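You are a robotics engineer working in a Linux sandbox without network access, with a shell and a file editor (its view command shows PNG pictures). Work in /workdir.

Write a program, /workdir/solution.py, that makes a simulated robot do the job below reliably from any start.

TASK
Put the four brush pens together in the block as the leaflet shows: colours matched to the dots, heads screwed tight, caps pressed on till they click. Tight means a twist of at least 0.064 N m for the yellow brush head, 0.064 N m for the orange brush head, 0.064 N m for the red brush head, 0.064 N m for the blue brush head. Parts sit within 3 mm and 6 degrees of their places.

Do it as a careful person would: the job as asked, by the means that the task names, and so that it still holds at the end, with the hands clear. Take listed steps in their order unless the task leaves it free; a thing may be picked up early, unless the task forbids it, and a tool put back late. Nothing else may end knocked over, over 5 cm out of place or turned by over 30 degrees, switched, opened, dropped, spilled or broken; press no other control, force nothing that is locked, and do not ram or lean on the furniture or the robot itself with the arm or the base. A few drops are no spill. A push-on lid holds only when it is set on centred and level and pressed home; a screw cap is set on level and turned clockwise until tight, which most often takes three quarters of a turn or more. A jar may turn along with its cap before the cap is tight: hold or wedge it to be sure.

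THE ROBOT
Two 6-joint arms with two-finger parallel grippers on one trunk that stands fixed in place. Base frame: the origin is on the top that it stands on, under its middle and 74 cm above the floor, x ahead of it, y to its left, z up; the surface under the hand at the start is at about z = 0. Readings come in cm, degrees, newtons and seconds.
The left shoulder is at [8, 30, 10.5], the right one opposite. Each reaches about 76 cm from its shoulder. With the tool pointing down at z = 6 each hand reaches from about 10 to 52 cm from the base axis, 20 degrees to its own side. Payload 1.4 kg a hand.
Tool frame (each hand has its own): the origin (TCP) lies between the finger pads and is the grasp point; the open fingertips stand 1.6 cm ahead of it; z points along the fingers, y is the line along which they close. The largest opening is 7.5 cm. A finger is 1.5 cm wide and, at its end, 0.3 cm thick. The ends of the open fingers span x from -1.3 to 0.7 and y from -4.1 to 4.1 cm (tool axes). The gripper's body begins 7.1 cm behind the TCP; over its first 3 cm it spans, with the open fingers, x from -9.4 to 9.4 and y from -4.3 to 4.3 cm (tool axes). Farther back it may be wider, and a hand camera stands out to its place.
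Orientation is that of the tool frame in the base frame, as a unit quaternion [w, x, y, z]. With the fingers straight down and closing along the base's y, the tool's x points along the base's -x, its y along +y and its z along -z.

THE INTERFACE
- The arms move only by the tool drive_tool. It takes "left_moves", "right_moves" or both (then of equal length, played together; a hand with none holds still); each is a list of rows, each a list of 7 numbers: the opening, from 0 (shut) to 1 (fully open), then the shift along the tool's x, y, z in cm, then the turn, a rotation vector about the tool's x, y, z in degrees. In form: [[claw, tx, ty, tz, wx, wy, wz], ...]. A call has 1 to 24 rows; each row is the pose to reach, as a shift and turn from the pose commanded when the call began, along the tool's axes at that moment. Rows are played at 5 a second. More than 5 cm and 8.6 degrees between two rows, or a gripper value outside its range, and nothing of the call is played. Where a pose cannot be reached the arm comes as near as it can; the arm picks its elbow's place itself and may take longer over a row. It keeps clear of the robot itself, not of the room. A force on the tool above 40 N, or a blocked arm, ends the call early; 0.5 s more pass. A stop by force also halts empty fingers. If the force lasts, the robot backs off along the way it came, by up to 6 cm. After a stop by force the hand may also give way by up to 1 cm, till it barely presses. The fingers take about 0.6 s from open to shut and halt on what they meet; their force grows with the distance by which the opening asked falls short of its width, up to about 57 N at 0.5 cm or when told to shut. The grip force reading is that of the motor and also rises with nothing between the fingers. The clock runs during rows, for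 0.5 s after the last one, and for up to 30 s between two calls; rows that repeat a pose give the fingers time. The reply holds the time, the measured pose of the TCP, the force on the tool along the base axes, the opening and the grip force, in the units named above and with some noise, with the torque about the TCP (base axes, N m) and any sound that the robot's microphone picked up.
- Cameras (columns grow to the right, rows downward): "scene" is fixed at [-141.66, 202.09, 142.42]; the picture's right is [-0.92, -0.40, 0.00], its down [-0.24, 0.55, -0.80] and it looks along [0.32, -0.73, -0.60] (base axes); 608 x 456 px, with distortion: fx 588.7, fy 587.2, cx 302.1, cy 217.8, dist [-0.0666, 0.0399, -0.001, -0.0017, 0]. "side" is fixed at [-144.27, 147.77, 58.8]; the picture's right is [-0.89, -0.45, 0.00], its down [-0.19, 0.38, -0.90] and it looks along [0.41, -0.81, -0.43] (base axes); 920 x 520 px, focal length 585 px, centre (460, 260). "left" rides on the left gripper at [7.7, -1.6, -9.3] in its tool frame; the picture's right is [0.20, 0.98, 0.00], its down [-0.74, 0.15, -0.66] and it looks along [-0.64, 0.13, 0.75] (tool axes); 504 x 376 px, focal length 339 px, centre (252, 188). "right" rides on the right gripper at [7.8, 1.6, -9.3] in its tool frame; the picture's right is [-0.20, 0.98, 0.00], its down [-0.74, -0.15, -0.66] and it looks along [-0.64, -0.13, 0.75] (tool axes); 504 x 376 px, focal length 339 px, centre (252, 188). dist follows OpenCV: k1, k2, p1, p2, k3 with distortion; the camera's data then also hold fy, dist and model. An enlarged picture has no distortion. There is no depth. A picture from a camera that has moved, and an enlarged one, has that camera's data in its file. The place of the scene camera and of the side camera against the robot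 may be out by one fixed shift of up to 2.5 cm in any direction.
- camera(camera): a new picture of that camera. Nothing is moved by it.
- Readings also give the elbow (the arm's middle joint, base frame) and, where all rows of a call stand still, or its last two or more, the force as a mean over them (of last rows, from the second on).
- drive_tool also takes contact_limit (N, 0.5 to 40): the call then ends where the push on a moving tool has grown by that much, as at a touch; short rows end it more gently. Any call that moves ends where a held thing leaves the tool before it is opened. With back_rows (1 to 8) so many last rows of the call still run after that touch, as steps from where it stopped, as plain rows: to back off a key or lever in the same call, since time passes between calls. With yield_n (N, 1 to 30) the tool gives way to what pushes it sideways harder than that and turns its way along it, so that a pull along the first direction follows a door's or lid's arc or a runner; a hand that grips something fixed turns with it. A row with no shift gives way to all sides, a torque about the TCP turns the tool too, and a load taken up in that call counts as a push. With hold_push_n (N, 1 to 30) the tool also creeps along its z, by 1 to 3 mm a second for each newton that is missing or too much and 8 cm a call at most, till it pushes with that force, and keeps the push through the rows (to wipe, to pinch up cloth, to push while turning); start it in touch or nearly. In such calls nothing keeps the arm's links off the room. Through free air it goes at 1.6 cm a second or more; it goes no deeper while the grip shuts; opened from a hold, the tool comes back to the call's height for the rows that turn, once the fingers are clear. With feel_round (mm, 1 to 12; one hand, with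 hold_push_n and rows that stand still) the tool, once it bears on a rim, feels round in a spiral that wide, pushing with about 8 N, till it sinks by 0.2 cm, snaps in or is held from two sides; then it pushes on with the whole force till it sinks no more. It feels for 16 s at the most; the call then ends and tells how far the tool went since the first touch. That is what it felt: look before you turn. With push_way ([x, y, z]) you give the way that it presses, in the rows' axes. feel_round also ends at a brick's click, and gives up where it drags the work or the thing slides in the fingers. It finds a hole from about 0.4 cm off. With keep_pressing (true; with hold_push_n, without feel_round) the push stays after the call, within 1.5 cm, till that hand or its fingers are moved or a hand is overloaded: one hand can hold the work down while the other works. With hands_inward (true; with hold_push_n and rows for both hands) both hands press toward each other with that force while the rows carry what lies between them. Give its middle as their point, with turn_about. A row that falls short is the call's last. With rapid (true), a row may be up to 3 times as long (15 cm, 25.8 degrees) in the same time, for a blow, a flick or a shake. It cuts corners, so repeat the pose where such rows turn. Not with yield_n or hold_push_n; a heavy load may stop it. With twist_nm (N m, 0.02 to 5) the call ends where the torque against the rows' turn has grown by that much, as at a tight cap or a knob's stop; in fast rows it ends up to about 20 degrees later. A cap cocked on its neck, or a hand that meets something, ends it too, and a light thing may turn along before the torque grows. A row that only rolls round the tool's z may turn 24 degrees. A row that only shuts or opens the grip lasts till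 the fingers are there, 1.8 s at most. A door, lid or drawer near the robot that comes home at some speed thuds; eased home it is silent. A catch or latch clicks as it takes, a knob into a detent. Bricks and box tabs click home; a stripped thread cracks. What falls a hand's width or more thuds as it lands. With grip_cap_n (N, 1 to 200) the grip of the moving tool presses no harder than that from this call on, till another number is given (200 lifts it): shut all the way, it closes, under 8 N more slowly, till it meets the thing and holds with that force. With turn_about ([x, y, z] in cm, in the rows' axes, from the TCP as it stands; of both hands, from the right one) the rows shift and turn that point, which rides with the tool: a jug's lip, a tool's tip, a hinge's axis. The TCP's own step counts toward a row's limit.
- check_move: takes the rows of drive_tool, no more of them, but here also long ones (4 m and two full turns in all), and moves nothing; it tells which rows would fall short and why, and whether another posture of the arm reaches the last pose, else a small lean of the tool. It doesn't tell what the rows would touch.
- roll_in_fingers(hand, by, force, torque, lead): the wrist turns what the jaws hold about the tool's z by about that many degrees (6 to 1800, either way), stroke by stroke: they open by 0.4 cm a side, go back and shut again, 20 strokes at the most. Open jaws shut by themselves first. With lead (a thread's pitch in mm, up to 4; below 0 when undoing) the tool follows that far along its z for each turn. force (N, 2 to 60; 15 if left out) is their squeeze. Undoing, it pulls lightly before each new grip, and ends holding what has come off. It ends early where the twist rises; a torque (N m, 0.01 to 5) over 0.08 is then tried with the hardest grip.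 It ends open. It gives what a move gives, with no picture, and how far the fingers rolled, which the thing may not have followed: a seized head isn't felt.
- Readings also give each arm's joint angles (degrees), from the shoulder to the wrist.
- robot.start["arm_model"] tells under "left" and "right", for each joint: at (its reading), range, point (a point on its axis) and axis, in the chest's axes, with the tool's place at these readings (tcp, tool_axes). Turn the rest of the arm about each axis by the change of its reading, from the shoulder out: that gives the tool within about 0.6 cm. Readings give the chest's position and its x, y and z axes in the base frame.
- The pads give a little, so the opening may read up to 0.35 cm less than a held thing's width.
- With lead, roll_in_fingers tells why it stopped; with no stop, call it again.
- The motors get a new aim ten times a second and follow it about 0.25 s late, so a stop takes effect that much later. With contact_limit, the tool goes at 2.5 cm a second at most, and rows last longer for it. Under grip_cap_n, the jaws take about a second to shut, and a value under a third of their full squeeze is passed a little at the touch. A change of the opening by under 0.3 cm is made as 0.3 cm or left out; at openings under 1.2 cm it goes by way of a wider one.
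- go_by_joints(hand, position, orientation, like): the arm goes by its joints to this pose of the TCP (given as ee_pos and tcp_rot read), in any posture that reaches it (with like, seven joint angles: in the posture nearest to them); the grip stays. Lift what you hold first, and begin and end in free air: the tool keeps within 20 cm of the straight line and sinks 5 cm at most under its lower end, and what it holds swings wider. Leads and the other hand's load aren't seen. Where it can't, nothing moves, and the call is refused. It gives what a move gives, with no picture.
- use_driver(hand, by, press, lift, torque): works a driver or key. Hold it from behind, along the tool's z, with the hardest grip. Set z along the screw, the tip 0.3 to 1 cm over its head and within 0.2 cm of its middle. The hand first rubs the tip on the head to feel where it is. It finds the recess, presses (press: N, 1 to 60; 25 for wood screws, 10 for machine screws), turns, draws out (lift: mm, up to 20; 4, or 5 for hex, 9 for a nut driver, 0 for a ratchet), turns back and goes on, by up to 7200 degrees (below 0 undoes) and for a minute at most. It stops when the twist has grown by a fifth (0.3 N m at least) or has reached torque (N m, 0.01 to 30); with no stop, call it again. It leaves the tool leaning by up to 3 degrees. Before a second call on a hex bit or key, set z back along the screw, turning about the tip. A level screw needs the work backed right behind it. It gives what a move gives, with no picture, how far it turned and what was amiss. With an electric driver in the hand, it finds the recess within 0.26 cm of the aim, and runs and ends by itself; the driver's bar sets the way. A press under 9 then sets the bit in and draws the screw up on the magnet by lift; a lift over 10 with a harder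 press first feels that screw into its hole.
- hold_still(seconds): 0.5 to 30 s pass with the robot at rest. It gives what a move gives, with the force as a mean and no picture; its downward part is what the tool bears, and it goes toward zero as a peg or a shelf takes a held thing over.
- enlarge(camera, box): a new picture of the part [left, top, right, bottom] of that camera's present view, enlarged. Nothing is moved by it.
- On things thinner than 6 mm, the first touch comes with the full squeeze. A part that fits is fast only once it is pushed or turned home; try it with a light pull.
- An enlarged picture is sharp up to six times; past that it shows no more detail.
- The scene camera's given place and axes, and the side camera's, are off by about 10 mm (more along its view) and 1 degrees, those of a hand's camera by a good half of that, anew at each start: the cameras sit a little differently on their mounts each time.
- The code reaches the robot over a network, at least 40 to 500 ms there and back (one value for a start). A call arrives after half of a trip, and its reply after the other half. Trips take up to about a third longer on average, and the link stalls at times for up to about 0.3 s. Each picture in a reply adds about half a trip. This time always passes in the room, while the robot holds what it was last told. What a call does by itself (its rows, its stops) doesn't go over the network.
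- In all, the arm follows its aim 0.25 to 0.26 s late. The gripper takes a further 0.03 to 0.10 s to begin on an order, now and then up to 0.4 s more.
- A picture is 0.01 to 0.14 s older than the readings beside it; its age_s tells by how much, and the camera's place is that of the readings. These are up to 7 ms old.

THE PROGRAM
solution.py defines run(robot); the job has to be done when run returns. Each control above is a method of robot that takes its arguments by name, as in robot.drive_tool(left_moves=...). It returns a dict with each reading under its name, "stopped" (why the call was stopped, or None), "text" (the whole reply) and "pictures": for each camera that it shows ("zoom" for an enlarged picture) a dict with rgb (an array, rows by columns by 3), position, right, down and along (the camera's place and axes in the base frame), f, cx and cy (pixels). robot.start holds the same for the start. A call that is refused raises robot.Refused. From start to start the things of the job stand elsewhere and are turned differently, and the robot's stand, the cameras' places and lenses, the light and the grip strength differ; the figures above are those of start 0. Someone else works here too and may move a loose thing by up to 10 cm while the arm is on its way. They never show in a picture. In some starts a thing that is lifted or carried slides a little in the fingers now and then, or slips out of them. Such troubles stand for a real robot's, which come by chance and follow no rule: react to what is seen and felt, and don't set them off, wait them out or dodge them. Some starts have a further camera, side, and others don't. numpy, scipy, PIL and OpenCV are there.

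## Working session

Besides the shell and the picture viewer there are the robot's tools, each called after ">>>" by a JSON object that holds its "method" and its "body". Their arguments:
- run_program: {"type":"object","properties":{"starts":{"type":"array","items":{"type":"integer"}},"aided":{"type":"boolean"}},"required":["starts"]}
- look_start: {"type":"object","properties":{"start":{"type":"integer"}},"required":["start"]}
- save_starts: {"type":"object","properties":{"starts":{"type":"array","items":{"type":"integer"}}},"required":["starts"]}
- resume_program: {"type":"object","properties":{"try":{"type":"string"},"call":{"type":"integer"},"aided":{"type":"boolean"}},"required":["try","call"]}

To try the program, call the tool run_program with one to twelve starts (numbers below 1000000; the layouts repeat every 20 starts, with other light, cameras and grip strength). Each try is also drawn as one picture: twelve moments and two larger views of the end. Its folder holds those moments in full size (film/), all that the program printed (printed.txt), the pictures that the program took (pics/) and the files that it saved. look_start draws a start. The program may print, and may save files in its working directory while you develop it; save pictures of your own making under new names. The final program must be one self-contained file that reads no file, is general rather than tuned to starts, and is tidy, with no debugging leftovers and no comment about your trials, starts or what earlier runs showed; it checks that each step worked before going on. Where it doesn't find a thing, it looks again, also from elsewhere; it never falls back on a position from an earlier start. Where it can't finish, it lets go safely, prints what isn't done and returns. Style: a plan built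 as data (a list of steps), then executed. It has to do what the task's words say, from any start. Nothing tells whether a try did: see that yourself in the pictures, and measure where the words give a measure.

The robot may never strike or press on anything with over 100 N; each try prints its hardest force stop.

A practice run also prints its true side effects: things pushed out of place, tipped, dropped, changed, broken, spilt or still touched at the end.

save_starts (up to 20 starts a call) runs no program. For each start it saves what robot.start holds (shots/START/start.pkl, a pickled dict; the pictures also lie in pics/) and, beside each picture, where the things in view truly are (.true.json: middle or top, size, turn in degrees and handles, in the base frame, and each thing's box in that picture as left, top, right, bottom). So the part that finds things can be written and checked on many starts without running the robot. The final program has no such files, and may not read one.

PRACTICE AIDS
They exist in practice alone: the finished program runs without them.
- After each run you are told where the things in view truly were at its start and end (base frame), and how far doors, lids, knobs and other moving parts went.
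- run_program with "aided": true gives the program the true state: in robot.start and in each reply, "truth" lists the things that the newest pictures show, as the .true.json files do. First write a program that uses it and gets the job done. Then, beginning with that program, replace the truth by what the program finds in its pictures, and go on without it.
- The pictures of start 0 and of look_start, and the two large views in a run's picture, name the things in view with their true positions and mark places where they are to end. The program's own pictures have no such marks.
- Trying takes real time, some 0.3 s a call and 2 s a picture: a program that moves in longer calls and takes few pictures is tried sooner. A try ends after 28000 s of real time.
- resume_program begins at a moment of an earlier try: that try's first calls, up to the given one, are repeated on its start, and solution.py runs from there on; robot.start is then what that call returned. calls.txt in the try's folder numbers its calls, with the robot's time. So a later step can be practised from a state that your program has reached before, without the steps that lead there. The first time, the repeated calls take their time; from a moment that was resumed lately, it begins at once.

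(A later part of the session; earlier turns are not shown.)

```bash
cd /workdir && cat src/e_*.py
```

```text
# ---------------------------------------------------------------------- arms

class Trouble(Exception):
    """A step did not go as planned."""


def gravity_torque(hand, q):
    """What the arm's own weight does to each joint, in N m."""
    shoulder, elbow, wrist, knuckle, tool = links(hand, q[..., None, :] + 1e-4 * np.eye(7, 6))
    palm = tool @ np.array([-4.0, 0, -11, 1])
    energy = 0.0981 * (0.75 * shoulder + 1.25 * elbow + 0.95 * wrist + 0.4 * knuckle + 0.9 * palm[..., :3])[..., 2]
    return (energy[..., 6:] - energy[..., :6]) / 1e-4


class Calibration:
    """How an arm's true pose differs from its readings, learnt from its pictures of the bench.

    The values are: the root's pose (6), the camera's seat (6), and for the joints their zeros (6),
    their sag under weight (5), the wrist's play (3) and the swing's backlash (1).
    """

    USUAL = np.r_[np.zeros(18), 0.03, 0.005, 0.27, 0.22, 0.02, 0.12, 0.12, 0.12, -0.09] * DEG
    SPREAD = np.r_[1.2, 1.2, 0.4, np.array([0.8, 1.2, 1.5]) * DEG, [0.5] * 3,
                   np.r_[[0.4] * 3, [1.6] * 6, 0.02, 0.02, 0.12, 0.15, 0.1, [0.06] * 3, 0.04] * DEG]
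    NOISE = np.diag(np.r_[[0.04] * 3, [0.07 * DEG] * 3] ** 2)

    def __init__(self, hand, mount):
        self.hand, self.mount = hand, mount
        self.state, self.covariance = np.zeros(len(self.USUAL)), np.eye(len(self.USUAL))
        self.views, self.fingers = [], None

    def unpack(self, state=None):
        values = self.USUAL + self.SPREAD * (self.state if state is None else state)
        root = pose(arm_root(self.hand))
        return root @ nudge(values[:6]) @ inv(root), self.mount @ nudge(values[6:12]), values[12:]

    def joint_terms(self, q, sense):
        """What each of the joints' values adds to each joint: (..., 6, 15)."""
        torque = gravity_torque(self.hand, q)[..., None] * np.eye(6)
        backlash = np.eye(6, 1) * np.asarray(sense)[..., None, None] + 0 * torque[..., :1]
        return np.concatenate([np.eye(6) + 0 * torque, torque[..., 1:], np.tanh(torque[..., 3:] / 0.03), backlash], -1)

    def tool(self, q, sense=0.0):
        root, _, joints = self.unpack()
        return root @ forward(self.hand, q + self.joint_terms(q, sense) @ joints)

    def rough_room(self, tools):
        return solve(self.hand, inv(self.unpack()[0]) @ tools)[1]

    def joints(self, tools, sense=0.0):
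        """The readings at which the tool truly has these poses, and their room to the limits."""
        root, _, joints = self.unpack()
        true, room = solve(self.hand, inv(root) @ tools)
        q = true - self.joint_terms(true - joints[:6], sense) @ joints
        return q, np.minimum(room, np.minimum(q - LOW, HIGH - q).min(-1))

    def balls(self, q, local):
        root, _, joints = self.unpack()
        centres, radii = arm_balls(self.hand, q + self.joint_terms(q, 0.0) @ joints, local)
        return apply(root, centres), radii

    def misses(self, q, sense, cameras, pivots):
        """How far the modelled cameras are from the given ones, and how that changes with the state."""
        terms, out = self.joint_terms(q, sense), []
        for step in np.eye(len(self.state) + 1, len(self.state), -1) * 1e-3:
            root, mount, joints = self.unpack(self.state + step)
            off = pose(-pivots) @ root @ forward(self.hand, q + terms @ joints) @ mount @ inv(cameras) @ pose(pivots)
            if self.fingers is not None:
                off = np.concatenate([off, [mount @ inv(self.fingers)]])
            out.append(np.hstack([off[:, :3, 3], rotvec(off[:, :3, :3])]))
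        return out[0], np.stack([(row - out[0]) / 1e-3 for row in out[1:]], -1)

    def doubt(self, q, sense, camera, pivot):
        """The ways in which a modelled camera pose may still be wrong, as a fit's spread."""
        slope = self.misses(q[None], np.array([sense]), camera[None], pivot[None])[1][0]
        return np.linalg.cholesky(2 * slope @ self.covariance @ slope.T + 8 * self.NOISE)

    def add(self, q, sense, camera, pivot, information):
        weight = 1.5 * information @ np.linalg.inv(np.eye(6) + 1.5 * self.NOISE @ information)
        self.views = [view for view in self.views if np.abs(view[0] - q).max() > 4 * DEG]
        self.views.append((q, sense, camera, pivot, weight))
        self.update()

    def update(self):
        *views, weights = (np.array(column) for column in zip(*self.views))
        if self.fingers is not None:
            weights = np.concatenate([weights, [np.diag(np.r_[[0.03] * 3, [0.5 * DEG] * 3] ** -2)]])
        for _ in range(3 if len(weights) < 12 else 1):
            miss, slope = self.misses(*views)
            surprise = np.einsum("ni,nij,nj->n", miss, weights, miss)
            for trust in range(3):
                weighted = (weights / (1 + trust * surprise / 80)[:, None, None]) @ slope
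                self.covariance = np.linalg.inv(np.einsum("nik,nil->kl", weighted, slope) + np.eye(len(self.state)))
                step = -self.covariance @ (np.einsum("nik,ni->k", weighted, miss) + self.state)
                surprise = np.einsum("ni,nij,nj->n", miss + slope @ step, weights, miss + slope @ step)
            self.state = self.state + step


class Arm:
    """One arm: its commands, its readings and what it holds. Poses are true ones unless called read."""

    FRICTION = np.array([0.08, 0.13, 0.12, 0.53, 0.47, 0.55]) * DEG
    GIVE = np.array([0.13, 0.13, 0.13, 4.5, 4.5, 4.5]) * DEG / 100  # for each N cm

    def __init__(self, robot, hand):
        self.robot, self.hand = robot, hand
        self.take(robot.start)
        picture = robot.start["pictures"].get(hand) or robot.camera(camera=hand)["pictures"][hand]
        self.model = Calibration(hand, inv(self.read) @ camera_pose(picture))
        self.command, self.aim, self.in_step = self.read, self.q, True
        self.lead, self.trim, self.sent_trim = np.zeros((3, 6))
        self.opening, self.load, self.grip = MAX_OPEN, None, None
        self.tints, self.clicks, self.tries = [], 0, 0

    def take(self, reply):
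        self.read = reading_pose(reply, self.hand)
        self.q = solve(self.hand, self.read)[0]
        self.width = reply[self.hand + "_grip_width"]
        self.force = np.array(reply.get(self.hand + "_mean force") or reply[self.hand + "_wrist_force"], float)
        self.torque = np.array(reply[self.hand + "_wrist_torque"], float)

    @property
    def sense(self):
        return self.lead[0] / self.FRICTION[0]

    @property
    def tool(self):
        return self.model.tool(self.q, self.sense)

    def balls(self, q=None, width=None):
        load = None if self.load is None else self.load.balls(self.grip)
        local = hand_balls(self.hand, self.width if width is None else width, load)
        return self.model.balls(self.q[None] if q is None else q, local)

    def bodies(self, tool=None):
        tool = self.tool if tool is None else tool
        return [(FINGERS[s], tool @ pose(s * self.width / 2 * EY)) for s in FINGERS] + [(PALM, tool)]

    def play(self, commands, **options):
        """Sends poses, as they are to be read, as rows. Returns the last reply."""
        for first in range(0, len(commands), 24):
            chunk = commands[first:first + 24]
            steps = [as_six(inv(self.command) @ command) / np.repeat([1, DEG], 3) for command in chunk]
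            rows = [[float(self.opening / MAX_OPEN), *map(float, step)] for step in steps]
            reply = self.robot.drive_tool(**{self.hand + "_moves": rows}, **options)
            self.command = chunk[-1]
            self.take(reply)
            self.clicks += any(line.startswith("heard") and ("snap" in line or "click" in line)
                               for line in reply["text"].lower().splitlines())
            if reply["stopped"]:
                self.lose_step()
                break
        if self.load is not None:
            self.load.frame = self.tool @ self.grip
            if self.width < self.load.radius:
                part, self.load = self.load, None
                part.lose()
                raise Trouble(f"the {part.name} slipped out of the {self.hand} hand")
        return reply

    def lose_step(self):
        """After a call that moved by itself, the commanded pose is known only roughly."""
        self.command, self.aim, self.in_step = self.read, self.q, False
        self.lead, self.trim, self.sent_trim = np.zeros((3, 6))

    def get_in_step(self):
        """Commands the present pose outright, in free air."""
        try:
            reply = self.robot.go_by_joints(hand=self.hand, position=[float(x) for x in self.read[:3, 3]],
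                                            orientation=quaternion(self.read[:3, :3]),
                                            like=reading_from_joints(self.hand, self.q))
        except self.robot.Refused:
            return
        self.lose_step()
        self.take(reply)
        self.in_step = True

    def follow(self, corners, speed=18.0, turn=34.0, rest=1, care=1.0, **options):
        """Moves through corners in joint space, leading each joint by its friction.

        speed (cm/s) and turn (degrees/s) are divided by care, which may differ from corner to corner.
        """
        legs = [np.linspace(a, b, 10 + int(np.abs(b - a).max() / (0.2 * DEG)))
                for a, b in zip([self.aim, *corners], corners)]
        path = np.vstack(legs)
        leads, self.sent_trim = np.linspace(self.sent_trim, self.trim, len(path)), self.trim
        for lead, step in zip(leads, np.diff(path, axis=0, prepend=path[:1])):
            self.lead = np.clip(self.lead + step * self.FRICTION / (0.1 * DEG), -self.FRICTION, self.FRICTION)
            lead += self.lead
        poses = np.concatenate([[self.command], forward(self.hand, path + leads)])
        steps = inv(poses[:-1]) @ poses[1:]
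        seconds = np.maximum(np.linalg.norm(steps[:, :3, 3], axis=1) / speed,
                             np.linalg.norm(rotvec(steps[:, :3, :3]), axis=1) / (turn * DEG))
        seconds = np.cumsum(seconds * np.repeat(np.broadcast_to(care, len(legs)), [len(leg) for leg in legs]))
        count = int(5 * seconds[-1]) + 1
        pace = np.r_[0.4, np.ones(count - 1), 0.5, 0.2] if count > 2 else np.ones(count)
        rows = np.searchsorted(seconds, np.cumsum(pace)[:-1] / pace.sum() * seconds[-1]) + 1
        self.aim = path[-1]
        return self.play(list(poses[rows]) + [poses[-1]] * (1 + rest), **options)

    def glide(self, tool, **options):
        """Moves the tool along a straight line."""
        start = self.model.tool(self.aim, self.sense)
        way = as_six(inv(start) @ tool)
        count = int(np.linalg.norm(way[:3]) + np.linalg.norm(way[3:]) / (3 * DEG)) + 1
        return self.trace(np.array([start @ nudge(way * (i + 1) / count) for i in range(count)]), **options)

    def trace(self, tools, **options):
        """Moves the tool through poses that lie close together."""
        swing = self.model.joints(tools)[0][:, 0] - self.model.joints(self.model.tool(self.aim, self.sense))[0][0]
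        q, room = self.model.joints(tools, np.clip(self.sense + swing / (0.1 * DEG), -1, 1))
        if room.min() < -1 * DEG:
            raise Trouble(f"the {self.hand} arm does not reach that far")
        return self.follow(list(q), **options)

    def offset(self, tool, point):
        """Where a point of the tool (in its frame) is from where it would be at a pose."""
        return apply(self.tool, point) - apply(tool, point)

    def steer(self, tool, point):
        """Trims the next moves of the three big joints by how far a point of the tool is off its place at a pose."""
        miss = self.offset(tool, point)
        change = np.linalg.solve(levers(self.hand, self.aim, point)[:3].T, -0.7 * miss.clip(-0.3, 0.3))
        self.trim = self.trim + np.r_[change.clip(-DEG, DEG), 0, 0, 0]

    def feel_in(self, tool, point, rim, widest):
        """Leans a point of the tool lightly on a rim, and circles ever wider till it sinks past that.

        The rim is a height over the point's place at a pose.
        """
        free, lever = self.trim, levers(self.hand, self.aim, point)[:, 2]
        self.trim = free - self.GIVE * lever * np.clip(0.55 / (self.GIVE @ lever ** 2), 1.4, 6.0)
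        stopped, turn = self.glide(shifted(tool, rim * EZ), speed=1.6)["stopped"], np.linspace(0, 1, 13)[1:, None]
        first = height = self.offset(tool, point)[2]
        note("feel", self.load, 0.0, self.offset(tool, point), self.force)
        for radius in np.arange(0.1, widest, 0.06):
            if stopped or height < np.clip(first, rim, rim + 0.2) - 0.2:
                break
            spiral = (radius + 0.06 * turn) * (np.cos(2 * np.pi * turn) * EX + np.sin(2 * np.pi * turn) * EY)
            stopped = self.trace(pose(spiral + rim * EZ) @ tool, speed=2.5, rest=0)["stopped"]
            height = self.offset(tool, point)[2]
            note("feel", self.load, radius, self.offset(tool, point), self.force)
        if stopped:
            raise Trouble(f"the {self.hand} arm was stopped while it felt its way")
        self.trim = free
        self.glide(shifted(tool, (height - 0.2) * EZ), speed=3.0)

    def push(self, tool, point, end, most, till_click=False):
        """Drives a point of the tool straight down, to a height over its place at a pose or to the most force.

        The soft joints are led by as much as the force bends them, which keeps the tool on its line.
        """
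        free, force, moved, height = self.trim, np.clip(self.force[2], 0, 8), 0.1, self.offset(tool, point)[2]
        clicks = self.clicks if till_click else np.inf
        for _ in range(70):
            lever = levers(self.hand, self.aim, point)[:, 2]
            if height < end + 0.05 or self.force[2] > most or force > 1.6 * most or self.clicks > clicks:
                break
            goal = max(height - np.clip(2 * moved, 0.1, 0.3 + 0.5 * (height > end + 1.5)), end)
            here, there = self.model.joints(np.array([shifted(tool, h * EZ) for h in (height, goal)]), self.sense)[0]
            self.sent_trim, self.aim = self.sent_trim + self.aim - here, here
            self.trim = free - self.GIVE * lever * max(force, 0)
            if self.follow([there], speed=3.0, turn=12.0)["stopped"]:
                raise Trouble(f"the {self.hand} arm was stopped while it pushed")
            miss = self.offset(tool, point)
            moved, height = height - miss[2], miss[2]
            force += np.clip((height - goal) / (self.GIVE @ lever ** 2) + 1.5 * (moved < 0.08), -4, 4)
            note("push", miss, moved, force, self.force, self.width)
            if np.linalg.norm(miss[:2]) > 0.9:
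                break
        self.trim = free
        self.glide(shifted(tool, (height + 0.01 * force) * EZ), speed=4.0)
        return self.offset(tool, point)[2]

    def set_opening(self, opening, squeeze=200.0):
        self.opening = opening
        return self.play([self.command] * 3, grip_cap_n=float(squeeze))
```

```bash
cd /workdir && cat src/j_*.py
```

```text
# --------------------------------------------------------- picking and placing

SQUEEZE = {"barrel": 25, "cartridge": 20, "head": 25, "cap": 20}
PUSH = {"barrel": 20, "cartridge": 28, "cap": 4}
HOVER = 1.2
HIGHEST = {"barrel": 1.5, "cartridge": 4.0, "head": 0.8, "cap": 0.8}  # over the seat, to let go
CRAMPED = 0.22


def reach_for(arm, tool, part):
    """Brings the open fingers round a part along a straight line, steering on the way."""
    away, free = arm.offset(tool, PAD), arm.force
    for distance in (2.6, 1.8, 1.0, 0.5, 0.0):
        if distance < np.linalg.norm(away) - 0.3:
            step = shifted(tool, distance * unit(away))
            stopped, miss = arm.glide(step, speed=4.0)["stopped"], np.linalg.norm(arm.offset(step, PAD))
            if stopped or miss > 0.6 or (miss > 0.25 and np.linalg.norm(arm.force - free) > 8):
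                raise Trouble(f"the fingers met something on their way to the {part.name}")
            if distance:
                arm.steer(step, PAD)


def lower(arm, tool, point, touch, end):
    """Lowers a point of the tool in steps, steering till it may touch. Returns the height at which it stops.

    All heights are over the point's place at a pose.
    """
    free, start = arm.force[2], arm.offset(tool, point)[2]
    for height in np.linspace(start, end, max(int((start - end) / 0.38), 0) + 2)[1:]:
        step = shifted(tool, height * EZ)
        if arm.glide(step, speed=2.0)["stopped"]:
            raise Trouble(f"the {arm.hand} arm was stopped on its way down")
        short = arm.offset(step, point)[2]
        note("lower", height, arm.offset(step, point), arm.force, free)
        if short > 0.38 or (short > 0.12 and arm.force[2] > free + 5):
            break
        if height > touch + 0.1:
            arm.steer(step, point)
            free = arm.force[2]
    return arm.offset(tool, point)[2]


def pick(cell, part, transfer):
    arm, (frame, tool, side_room) = cell.arms[transfer.hand], transfer.pick
    opening = 2 * (part.radius + side_room)
    cell.approach(arm, tool, opening)
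    shot = cell.look(arm)
    if not still_there(cell, shot, part):
        part.lose()
        recognise(shot, cell.bench)
        raise Trouble(f"the {part.name} is no longer where it was")
    reach_for(arm, tool, part)
    arm.set_opening(0.0, SQUEEZE[part.kind])
    note("grip", part, arm.width, arm.force, arm.offset(tool, PAD), np.arccos(-(inv(frame) @ tool)[2, 2]) / DEG)
    if not -0.5 < arm.width - 2 * part.radius < 0.3:
        arm.set_opening(opening)
        part.lose()
        raise Trouble(f"the fingers did not close on the {part.name}")
    arm.load, arm.grip, arm.tries, part.held = part, squared(inv(arm.tool) @ frame), 0, True
    arm.glide(shifted(tool, transfer.source.rise * EZ), speed=4.0, rest=0)
    cell.back_out(arm)
    return arm


def let_go(cell, arm, side_room):
    part, arm.load = arm.load, None
    part.held, part.mounted = False, cell.bench.on_pen(part)
    arm.set_opening(2 * (part.radius + side_room))
    cell.back_out(arm)


def tool_for(arm, frame, like):
    """The tool's pose that puts the held part at a frame, with the part's spin that brings it nearest to like."""
    tools = frame @ spins(arm.load.kind, 1) @ inv(arm.grip)
    return tools[np.einsum("nij,ij->n", tools[:, :3, :3], like[:3, :3]).argmax()]


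def easiest(cell, arm, frames, rise):
    """Of some poses for the held part, the one that suits the present grip best, and the tool's; or None."""
    part = arm.load
    tools = frames[:, None] @ spins(part.kind) @ inv(arm.grip)
    scores = ease(cell, arm, tools, 2 * part.radius + 1.0, rise, cell.bench.obstacles()) * (1 - np.abs(tools[..., 2, 1]))
    best = np.unravel_index((scores * cell.rng.uniform(0.8, 1, scores.shape)).argmax(), scores.shape)
    return (frames[best[0]], tools[best], 0.5) if scores[best] > 0 else None


def lay_down(cell, arm, frame, like, side_room):
    """Puts the held part down on the mat."""
    frame = shifted(frame, 0.08 * EZ)
    cell.arrive(arm, shifted(tool_for(arm, frame, like), 2.0 * EZ))
    gauge(cell, arm, [cell.look(arm)], must=False)
    tool = tool_for(arm, frame, like)
    tools = pose(np.arange(0, 0.6, 0.1)[:, None] * EZ) @ tool
    fine = ease(cell, arm, tools, 2 * (arm.load.radius + side_room), 0.0, cell.bench.obstacles()) > 0
    if not fine.any():
        raise Trouble(f"the {arm.load.name} has turned in the fingers")
    cell.make_room(arm, arm.model.joints(tools)[0])
    arm.glide(shifted(tool, HOVER * EZ), speed=4.0)
    lower(arm, tools[fine.argmax()], PAD, 0.3, 0.0)
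    note("laid", arm.load, fine.argmax(), arm.offset(tool, PAD), arm.force)
    let_go(cell, arm, side_room)


def put_aside(cell, arm):
    """Puts the held part on the mat: lying if the grip allows it, else standing."""
    part = arm.load
    spots = np.array(free_spots(cell.bench, part)).reshape(-1, 3)
    standing = pose(spots[:, None], about(2, np.arange(0, 90, 30) * DEG)).reshape(-1, 4, 4)
    for frames in [lying_frames(part, spot) for spot in spots] + [standing] * (len(spots) > 0):
        place = easiest(cell, arm, frames, 2.0)
        if place is not None:
            return lay_down(cell, arm, *place)
    raise Trouble(f"there is no place to put the {part.name} down")


def fingertip_poses(point, most_tilt):
    """Poses, by spin and tilt, that put the shut fingertips on a level spot; and by tilt the point that touches."""
    tilts = np.arange(0, most_tilt + 1, 5) * DEG
    tips = np.array([(min(0.1 + 3 * tilt, 0.55), 0, 1.55) for tilt in tilts])
    return pose(point) @ spins("cap")[:, None] @ pose(axes=about(1, -tilts) @ DOWN) @ pose(-tips), tips


def roll_free(cell, part, source):
    """Rolls a lying part away from what it lies against, under the shut fingertips. False if that would not help."""
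    bench, solids, options = cell.bench, cell.bench.obstacles([part]), []
    top = part.point(1.3 if part.kind == "head" else part.length / 2) + part.radius * EZ
    for way in [] if part.upright else unit(np.cross(EZ, part.frame[:3, 2])) * [[1], [-1]]:
        later = shifted(part.frame, 1.1 * way)
        gain = Station(cell, part, later).best
        if gaps(part.balls(later)[:, :3], 0.0, solids).min() < 0.8 * part.radius or gain < source.best + 0.1:
            continue
        for arm, behind in itertools.product(cell.arms.values(), (0.3, 0.0)):
            tools, tips = fingertip_poses(top - behind * way, 45)
            scores = np.minimum(*(ease(cell, arm, shifted(tools, d * way), 0.0, 1.5, solids) for d in (0, 2.4)))
            scores = np.minimum(scores, 0.5) * tools[..., 2, 2] ** 4 * (1 + behind) * (1.2 + gain)
            scores /= 1 + 2 * (bench.level(top + 2 * way) != bench.level(top))
            s, t = np.unravel_index(scores.argmax(), scores.shape)
            options.append((scores[s, t], arm, tools[s, t], tips[t], way))
    score, arm, tool, tip, way = max(options, key=lambda option: option[0], default=(0,) * 5)
    note("roll", part, source.best, score, way)
    if score <= 0:
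        return False
    arm.set_opening(0.0, 20)
    cell.arrive(arm, shifted(tool, HOVER * EZ))
    touch = lower(arm, tool, tip, 0.0, -0.2)
    arm.glide(shifted(tool, 2.4 * way + (min(touch, 0.1) - 0.45) * EZ), speed=1.5)
    note("rolled", touch, arm.offset(tool, tip), arm.force)
    part.frame = shifted(part.frame, way)
    arm.glide(shifted(tool, 2.4 * way + HOVER * EZ), speed=4.0, rest=0)
    cell.back_out(arm)
    return True


def watch(cell, arm, tools, mouth):
    """Brings the other hand's camera to where it sees a pen's mouth from the side while the arm has these poses."""
    watcher, middle = cell.other(arm), mouth + 0.8 * EZ
    own = unit((middle - (tools[0] @ arm.model.mount)[:3, 3]) * (1, 1, 0))
    pen = [part for part in cell.bench.resting() if np.linalg.norm((part.middle - middle)[:2]) < 2]
    points = mouth + [(0, 0, 0.2), (0, 0, 1.2), (1.1, 0, 0.5), (-1.1, 0, 0.5)]

    def cost(q, sight):
        return 3 * (unit(sight * (1, 1, 0)) @ own) ** 2 + (arm.tries > 1) * cell.rng.uniform(0, 2, len(q))

    for distance, elevation, count in (((15, 23), (15, 42), 4), ((14, 32), (0, 50), 4), ((13, 36), (-10, 55), 2),
                                       ((13, 36), (-10, 40), 1), ((13, 42), (-10, 60), 1)):
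        q = cell.viewpoint(watcher, middle, distance, elevation, cost, points[:count], pen,
                           arm.model.joints(np.array(tools))[0])
        if q is not None and cell.route(watcher, q) is not None:
            cell.travel(watcher, q)
            if watcher.opening < MAX_OPEN:
                watcher.set_opening(MAX_OPEN)
            return [watcher]
    return []


def measure_held(cell, arm, watchers, lean=0.4):
    """Measures the held part and the pen that it is to join."""
    part, shots = arm.load, [cell.look(each) for each in [arm] + watchers]
    fit_pen(cell, shots, cell.bench.pen(part), lean)
    gauge(cell, arm, shots)
    if is_reversed(cell, closer_if_unsure(cell, shots, part), part):
        arm.grip, part.frame = arm.grip @ part.end_for_end, part.frame @ part.end_for_end
        raise Trouble(f"the {part.name} is held the wrong way up")


def tool_at_seat(cell, arm, like):
    """The tool's pose that has the held part upright at its seat, under the pen's rim."""
    rim = RIM[arm.load.kind] * EZ
    return tool_for(arm, pose(apply(cell.bench.seat(arm.load), rim) - rim, cell.bench.block[:3, :3]), like)


def line_up(cell, arm, watchers, like):
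    """Holds the part over its seat, measuring both and correcting.

    Returns the tool's pose at the seat, and how far over the seat the fingers can bring the part.
    """
    part = arm.load
    heights = np.arange(0, HIGHEST[part.kind], 0.1)
    for _ in range(4):
        measure_held(cell, arm, watchers)
        tool = tool_at_seat(cell, arm, like)
        fine = ease(cell, arm, pose(heights[:, None] * EZ) @ tool, arm.width, 0.0, cell.bench.obstacles()) > 0
        if not fine.any():
            raise Trouble(f"the {part.name} has turned in the fingers")
        over = shifted(tool, (MOUTH[part.kind] + HOVER) * EZ)
        change = as_six(inv(part.frame) @ over @ arm.grip)
        note("line up", part, change / np.repeat([1, DEG], 3), heights[fine.argmax()])
        arm.glide(over, speed=4.0, turn=20.0)
        if np.linalg.norm(change[:3]) < 0.7 and np.linalg.norm(change[3:]) < 4 * DEG:
            return tool, heights[fine.argmax()] + 0.1
    raise Trouble(f"the {part.name} does not stay in line")


def pass_rim(cell, arm, watchers, tool):
    """Works the lined-up part lightly past the rim that guards its seat. True if it is seen to have got there.

    A cartridge is a push fit from the rim on, so it only has to sit centred.
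    """
    part, rim = arm.load, RIM[arm.load.kind]
    if lower(arm, tool, arm.grip[:3, 3], rim, rim + 0.25) > rim + 0.7:
        return False
    for widest in (0.0, 0.0) if part.kind == "cartridge" else (0.45, 0.65):
        arm.feel_in(tool_at_seat(cell, arm, tool), arm.grip[:3, 3], rim, widest)
        measure_held(cell, arm, watchers, 1.2)
        aside, over, _ = cell.bench.off_seat(part)
        note("reached", part, aside, over)
        if over < rim - 0.15 or (part.kind == "cartridge" and aside < 0.17):
            return aside < 0.5
    return False


def set_on(cell, arm, like):
    """Sets the held part into or onto its place in the block and lets it go."""
    part, bench = arm.load, cell.bench
    tool, hover = tool_at_seat(cell, arm, like), (MOUTH[part.kind] + HOVER) * EZ
    arm.tries += 1
    cell.arrive(arm, shifted(tool, hover))
    watchers = watch(cell, arm, [shifted(tool, hover), tool, cell.way_out(arm, tool, 4.0)],
                     apply(bench.seat(part), MOUTH[part.kind] * EZ))
    for tries_left in (2, 1, 0):
        tool, lowest = line_up(cell, arm, watchers, tool)
        passed = pass_rim(cell, arm, watchers, tool)
        if passed and part.kind != "head":
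            arm.set_opening(0.0, max(SQUEEZE[part.kind], 1.4 * PUSH[part.kind]))
            arm.push(tool, apply(arm.grip, apply(inv(arm.grip), PAD) * EZ), lowest, PUSH[part.kind])
        if bench.on_pen(part) and (passed or not tries_left):
            let_go(cell, arm, SIDE_ROOM[0][0])
            return measure(cell, part, [arm] + watchers)
        if part.kind == "cap" and bench.off_seat(part)[1] > MOUTH["cap"] - 0.4:
            part.sureness = min(part.sureness, SURE) - 3
        arm.glide(shifted(tool, hover), speed=3.0)
    raise Trouble(f"the {part.name} does not go in")


def take(cell, part, more_solids=()):
    """Finds a part and picks it up. Returns the arm and the transfer, or None if it turns out to be on its pen."""
    for rolls in range(4):
        if cell.bench.in_rack(part) and not part.troubles:
            part.sureness = SURE
        else:
            inspect(cell, part)
        if part.mounted:
            return None
        source = Station(cell, part, part.frame)
        transfer = plan_transfer(cell, part, source, more_solids)
        if (transfer is None or transfer.worth < CRAMPED) and rolls < 3 and roll_free(cell, part, source):
            continue
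        if transfer is not None:
            return pick(cell, part, transfer), transfer
        break
    raise Trouble(f"no hand can take the {part.name} where it is")


def mount(cell, part):
    """Takes a part from where it is to its place in the block, by way of the mat if it must."""
    for arm in (arm for arm in cell.arms.values() if arm.load is not None):
        seat = shifted(cell.bench.seat(part), 0.6 * HIGHEST[part.kind] * EZ)
        place = easiest(cell, arm, seat[None], MOUTH[part.kind] + HOVER - 0.6 * HIGHEST[part.kind])
        if arm.load is part and arm.tries < 2 and place is not None:
            set_on(cell, arm, place[1])
        else:
            put_aside(cell, arm)
    for _ in range(5):
        taken = None if part.mounted else take(cell, part)
        if taken is None:
            return
        arm, transfer = taken
        if transfer.target.final:
            set_on(cell, arm, transfer.place[1])
        else:
            lay_down(cell, arm, *transfer.place)
    raise Trouble(f"the {part.name} cannot be turned to suit a hand")
```

```bash
cd /workdir && cat src/k_*.py src/l_*.py
```

```text
# ------------------------------------------------------- pressing and screwing

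HOME = 0.17  # how far over its seat a part that is home may be measured
TIGHT = 0.064  # N m


def press(cell, part, depth, most):
    """Presses a part down with the shut fingertips, to a depth under its seat or the most force. True if it clicked."""
    bench, arms = cell.bench, list(cell.arms.values())
    top, proud = apply(bench.seat(part), part.length * EZ), max(bench.off_seat(part)[1], 0)
    solids = bench.obstacles(bench.pen(part) + [part])
    tools, tips = fingertip_poses(top, 75)
    lever = np.linalg.norm(top[:2] - (tools @ np.append(-WRIST_TO_TCP - WRIST * EZ, 1))[..., :2], axis=-1)
    scores = np.array([np.minimum(ease(cell, arm, tools, 0.0, proud + 1.5, solids), 0.6) * (1 - lever / 30)
                       * (1 - 0.003 * np.linalg.norm(arm.tool[:3, 3] - top)) for arm in arms])
    h, s, t = np.unravel_index(scores.argmax(), scores.shape)
    if scores[h, s, t] <= 0:
        raise Trouble(f"no hand can press the {part.name}")
    arm, tool, clicks = arms[h], tools[s, t], arms[h].clicks
    note("press", part, arm.hand, 5 * t, lever[s, t], scores[h, s, t])
    arm.set_opening(0.0, 20)
    cell.arrive(arm, shifted(tool, (proud + HOVER) * EZ))
    height = lower(arm, tool, tips[t], proud, -depth)
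    if arm.clicks == clicks:
        height = arm.push(tool, tips[t], -depth, most, till_click=True)
    part.frame = bench.seat(part) @ pose(np.clip(height, 0, proud) * EZ)
    arm.glide(shifted(tool, (proud + 1.5) * EZ), speed=5.0, rest=0)
    cell.back_out(arm)
    return arm.clicks > clicks


def press_home(cell, part):
    """Presses a barrel or cartridge till it is seen to be home."""
    for depth, most in ((0.15, 28.0), (0.7, 32.0), (1.3, 35.0)):
        if cell.bench.off_seat(part)[1] > HOME:
            press(cell, part, depth, most)
            measure(cell, part)
    if cell.bench.off_seat(part)[1] > 1.5 * HOME:
        raise Trouble(f"the {part.name} does not go home")


def press_till_click(cell, part):
    """Presses a cap till it clicks; failing that, it has to be home after the hardest press."""
    clicked = press(cell, part, 0.8, 30.0) or press(cell, part, 1.4, 35.0)
    measure(cell, part)
    if cell.bench.off_seat(part)[1] > (1.5 if clicked else 0.5) * HOME:
        raise Trouble(f"the {part.name} has not clicked home")


def plan_stroke(cell, part):
    """The arm and its poses, 5 degrees apart, for a long clockwise stroke about a head with the hand upright."""
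    solids, best = cell.bench.obstacles(cell.bench.pen(part) + [part]), (0, None, None)
    tilts, middle = np.arange(0, 61, 5) * DEG, apply(cell.bench.seat(part), 1.75 * EZ)
    tools = pose(middle) @ spins("head", 5)[::-1] @ pose(axes=about(1, -tilts) @ DOWN)[:, None] @ pose(-PAD)
    for arm in cell.arms.values():
        for tilt, circle, fine in zip(tilts, tools, ease(cell, arm, tools, 3.6, 0.0, solids) > 0.2):
            for first in np.flatnonzero(fine):
                run = np.roll(np.arange(len(fine)), -first)[:31]
                q = solve(arm.hand, circle[run])[0]
                smooth = np.abs(np.diff(q, axis=0, prepend=q[:1])).max(1) < 20 * DEG
                count = np.logical_and.accumulate(fine[run] & smooth).sum()
                worth = (count - 7) * (1 - tilt / (70 * DEG)) / (1 + 0.1 * np.ptp(q[:count, :5], axis=0).sum())
                if worth > best[0]:
                    best = (worth, arm, circle[run[:count]])
    if best[1] is None:
        raise Trouble(f"no hand can turn the {part.name}")
    return best[1:]


def feel_twist(arm, stroke):
    """Turns through a stroke. Returns the twist against that in N m, as a mean over four stops near its end.

    It shows both in the torque reading and in how far the soft wrist trails its command.
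    """
    twists = []
    for leg in np.split(stroke[1:], (-6, -4, -2)):
        if arm.trace(leg, turn=55.0, rapid=len(leg) > 2)["stopped"]:
            raise Trouble(f"the {arm.hand} arm was stopped while it turned")
        trail = rotvec(arm.tool[:3, :3] @ leg[-1, :3, :3].T)[2]
        twists.append((arm.torque[2], trail / (120 * Arm.GIVE[5])))
    note("twist", np.ravel(twists), arm.offset(stroke[-1], PAD), arm.force, arm.width)
    return np.mean(twists)


def screw_tight(cell, part):
    """Turns a head clockwise, stroke by stroke, till it has three times withstood well over the twist asked.

    The fingers then slip on it, which spares the thread; they squeeze harder only if that takes long.
    """
    arm, stroke = plan_stroke(cell, part)
    note("screw", part, arm.hand, len(stroke), np.arccos(-stroke[0, 2, 2]) / DEG)
    opening, turns, firm = 3.6, 0.0, 0
    cell.approach(arm, stroke[0], opening)
    cell.make_room(arm, arm.model.joints(stroke)[0])
    cell.look(arm)
    reach_for(arm, stroke[0], part)
    idle = feel_twist(arm, stroke)
    while firm < 3:
        if turns > 8:
            raise Trouble(f"the {part.name} does not come tight")
        lowered = shifted(stroke, -0.08 * min(turns, 4) * EZ)
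        arm.trace(lowered[::-1], turn=75.0, rapid=True)
        try:
            arm.set_opening(0.0, np.clip(22 + 10 * (turns - 4.2), 22, 42))
            if abs(arm.width - 2 * part.radius) > 0.5:
                part.lose()
                raise Trouble(f"the fingers did not close on the {part.name}")
            twist = feel_twist(arm, shifted(lowered, -0.08 * EZ)) - idle
        finally:
            arm.set_opening(opening)
        turns += (len(stroke) - 1) * 5 / 360
        firm = firm + 1 if twist > 1.3 * TIGHT else firm * (twist > 0.6 * TIGHT)
        note("stroke", turns, twist, firm)
    cell.back_out(arm)
    part.frame = cell.bench.seat(part)
    measure(cell, part)
    if cell.bench.off_seat(part)[1] > (1.5 if turns > 3 else 1.0) * HOME:
        raise Trouble(f"the {part.name} is stuck on its thread")


# ------------------------------------------------------------------- the plan

Step = collections.namedtuple("Step", "kind colour actions")
PLAN = ([Step("barrel", colour, (mount, press_home)) for colour in COLOURS[::-1]]
        + [Step("cartridge", colour, (mount, press_home)) for colour in COLOURS]
        + [Step("head", colour, (mount, screw_tight)) for colour in COLOURS[::-1]]
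        + [Step("cap", colour, (mount, press_till_click)) for colour in COLOURS])


def recover(cell):
    """Takes both hands into free air; a part that is already in its pen stays there."""
    for arm in cell.arms.values():
        if arm.load is not None and cell.bench.on_pen(arm.load):
            let_go(cell, arm, SIDE_ROOM[0][0])
        elif cell.clearance(arm, arm.aim[None], alone=True)[0] < 1.0:
            cell.back_out(arm)


def attempt(cell, action, tries, part=None):
    """Does something, recovering and beginning again when it goes wrong. True if it worked."""
    for count in range(tries + 1):
        try:
            if count:
                recover(cell)
            if count < tries:
                action()
                return True
        except (Trouble, cell.robot.Refused) as trouble:
            note("TROUBLE", trouble)
            print(f"Setback: {trouble}")
            if part is not None:
                part.troubles += 1
    return False


def get_ready(cell):
    """Finds the bench, calibrates both arms on it and looks for all parts."""
    if cell.bench.frame is None:
        for arm in cell.arms.values():
            arm.glide(shifted(arm.tool @ pose(axes=about(1, -10 * DEG)), 3.5 * EZ), speed=6.0, rest=0)
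            cell.retire(arm)
        cell.find_bench()
    for arm in sorted(cell.arms.values(), key=lambda arm: -len(arm.model.views)):
        cell.survey(arm)


def clear_early(cell, part):
    """Moves a loose part to a free spot if the pens are going to bar the way to it."""
    bench = cell.bench
    pens = [Solid(bench.block @ pose((*hole, 8.3)), (1.1, 8.3)) for hole in HOLES]
    if part.frame is None or part.held or min(pen.distance(part.middle) for pen in pens) > 10:
        return
    if Station(cell, part, part.frame, more_solids=pens).best < 1.5 * CRAMPED:
        arm, transfer = take(cell, part, pens)
        lay_down(cell, arm, *transfer.place)


def free_hands(cell):
    for arm in cell.arms.values():
        if arm.load is not None:
            put_aside(cell, arm)


def carry_out(cell, step):
    part = cell.bench.parts[step.kind, step.colour]
    if not part.done and all(lower.done for lower in cell.bench.pen(part)):
        note("STEP", part, save_state(cell))
        part.done = attempt(cell, lambda: [action(cell, part) for action in step.actions], 7, part)
        attempt(cell, lambda: free_hands(cell), 3)


def run(robot):
    cell = Cell(robot)
    parts = list(cell.bench.parts.values())
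    if attempt(cell, lambda: get_ready(cell), 2):
        attempt(cell, lambda: cell.search(parts), 1)
        for part in parts:
            note("found", part)
            attempt(cell, lambda: clear_early(cell, part), 1)
            attempt(cell, lambda: free_hands(cell), 3)
        for _, stage in itertools.groupby(PLAN, key=lambda step: step.kind):
            for step in 2 * list(stage):
                carry_out(cell, step)
    for arm in cell.arms.values():
        attempt(cell, lambda: cell.retire(arm), 2)
    left = [part.name for part in parts if not part.done]
    print("Not done: " + ", ".join(left) if left else "All four pens are put together.")
```

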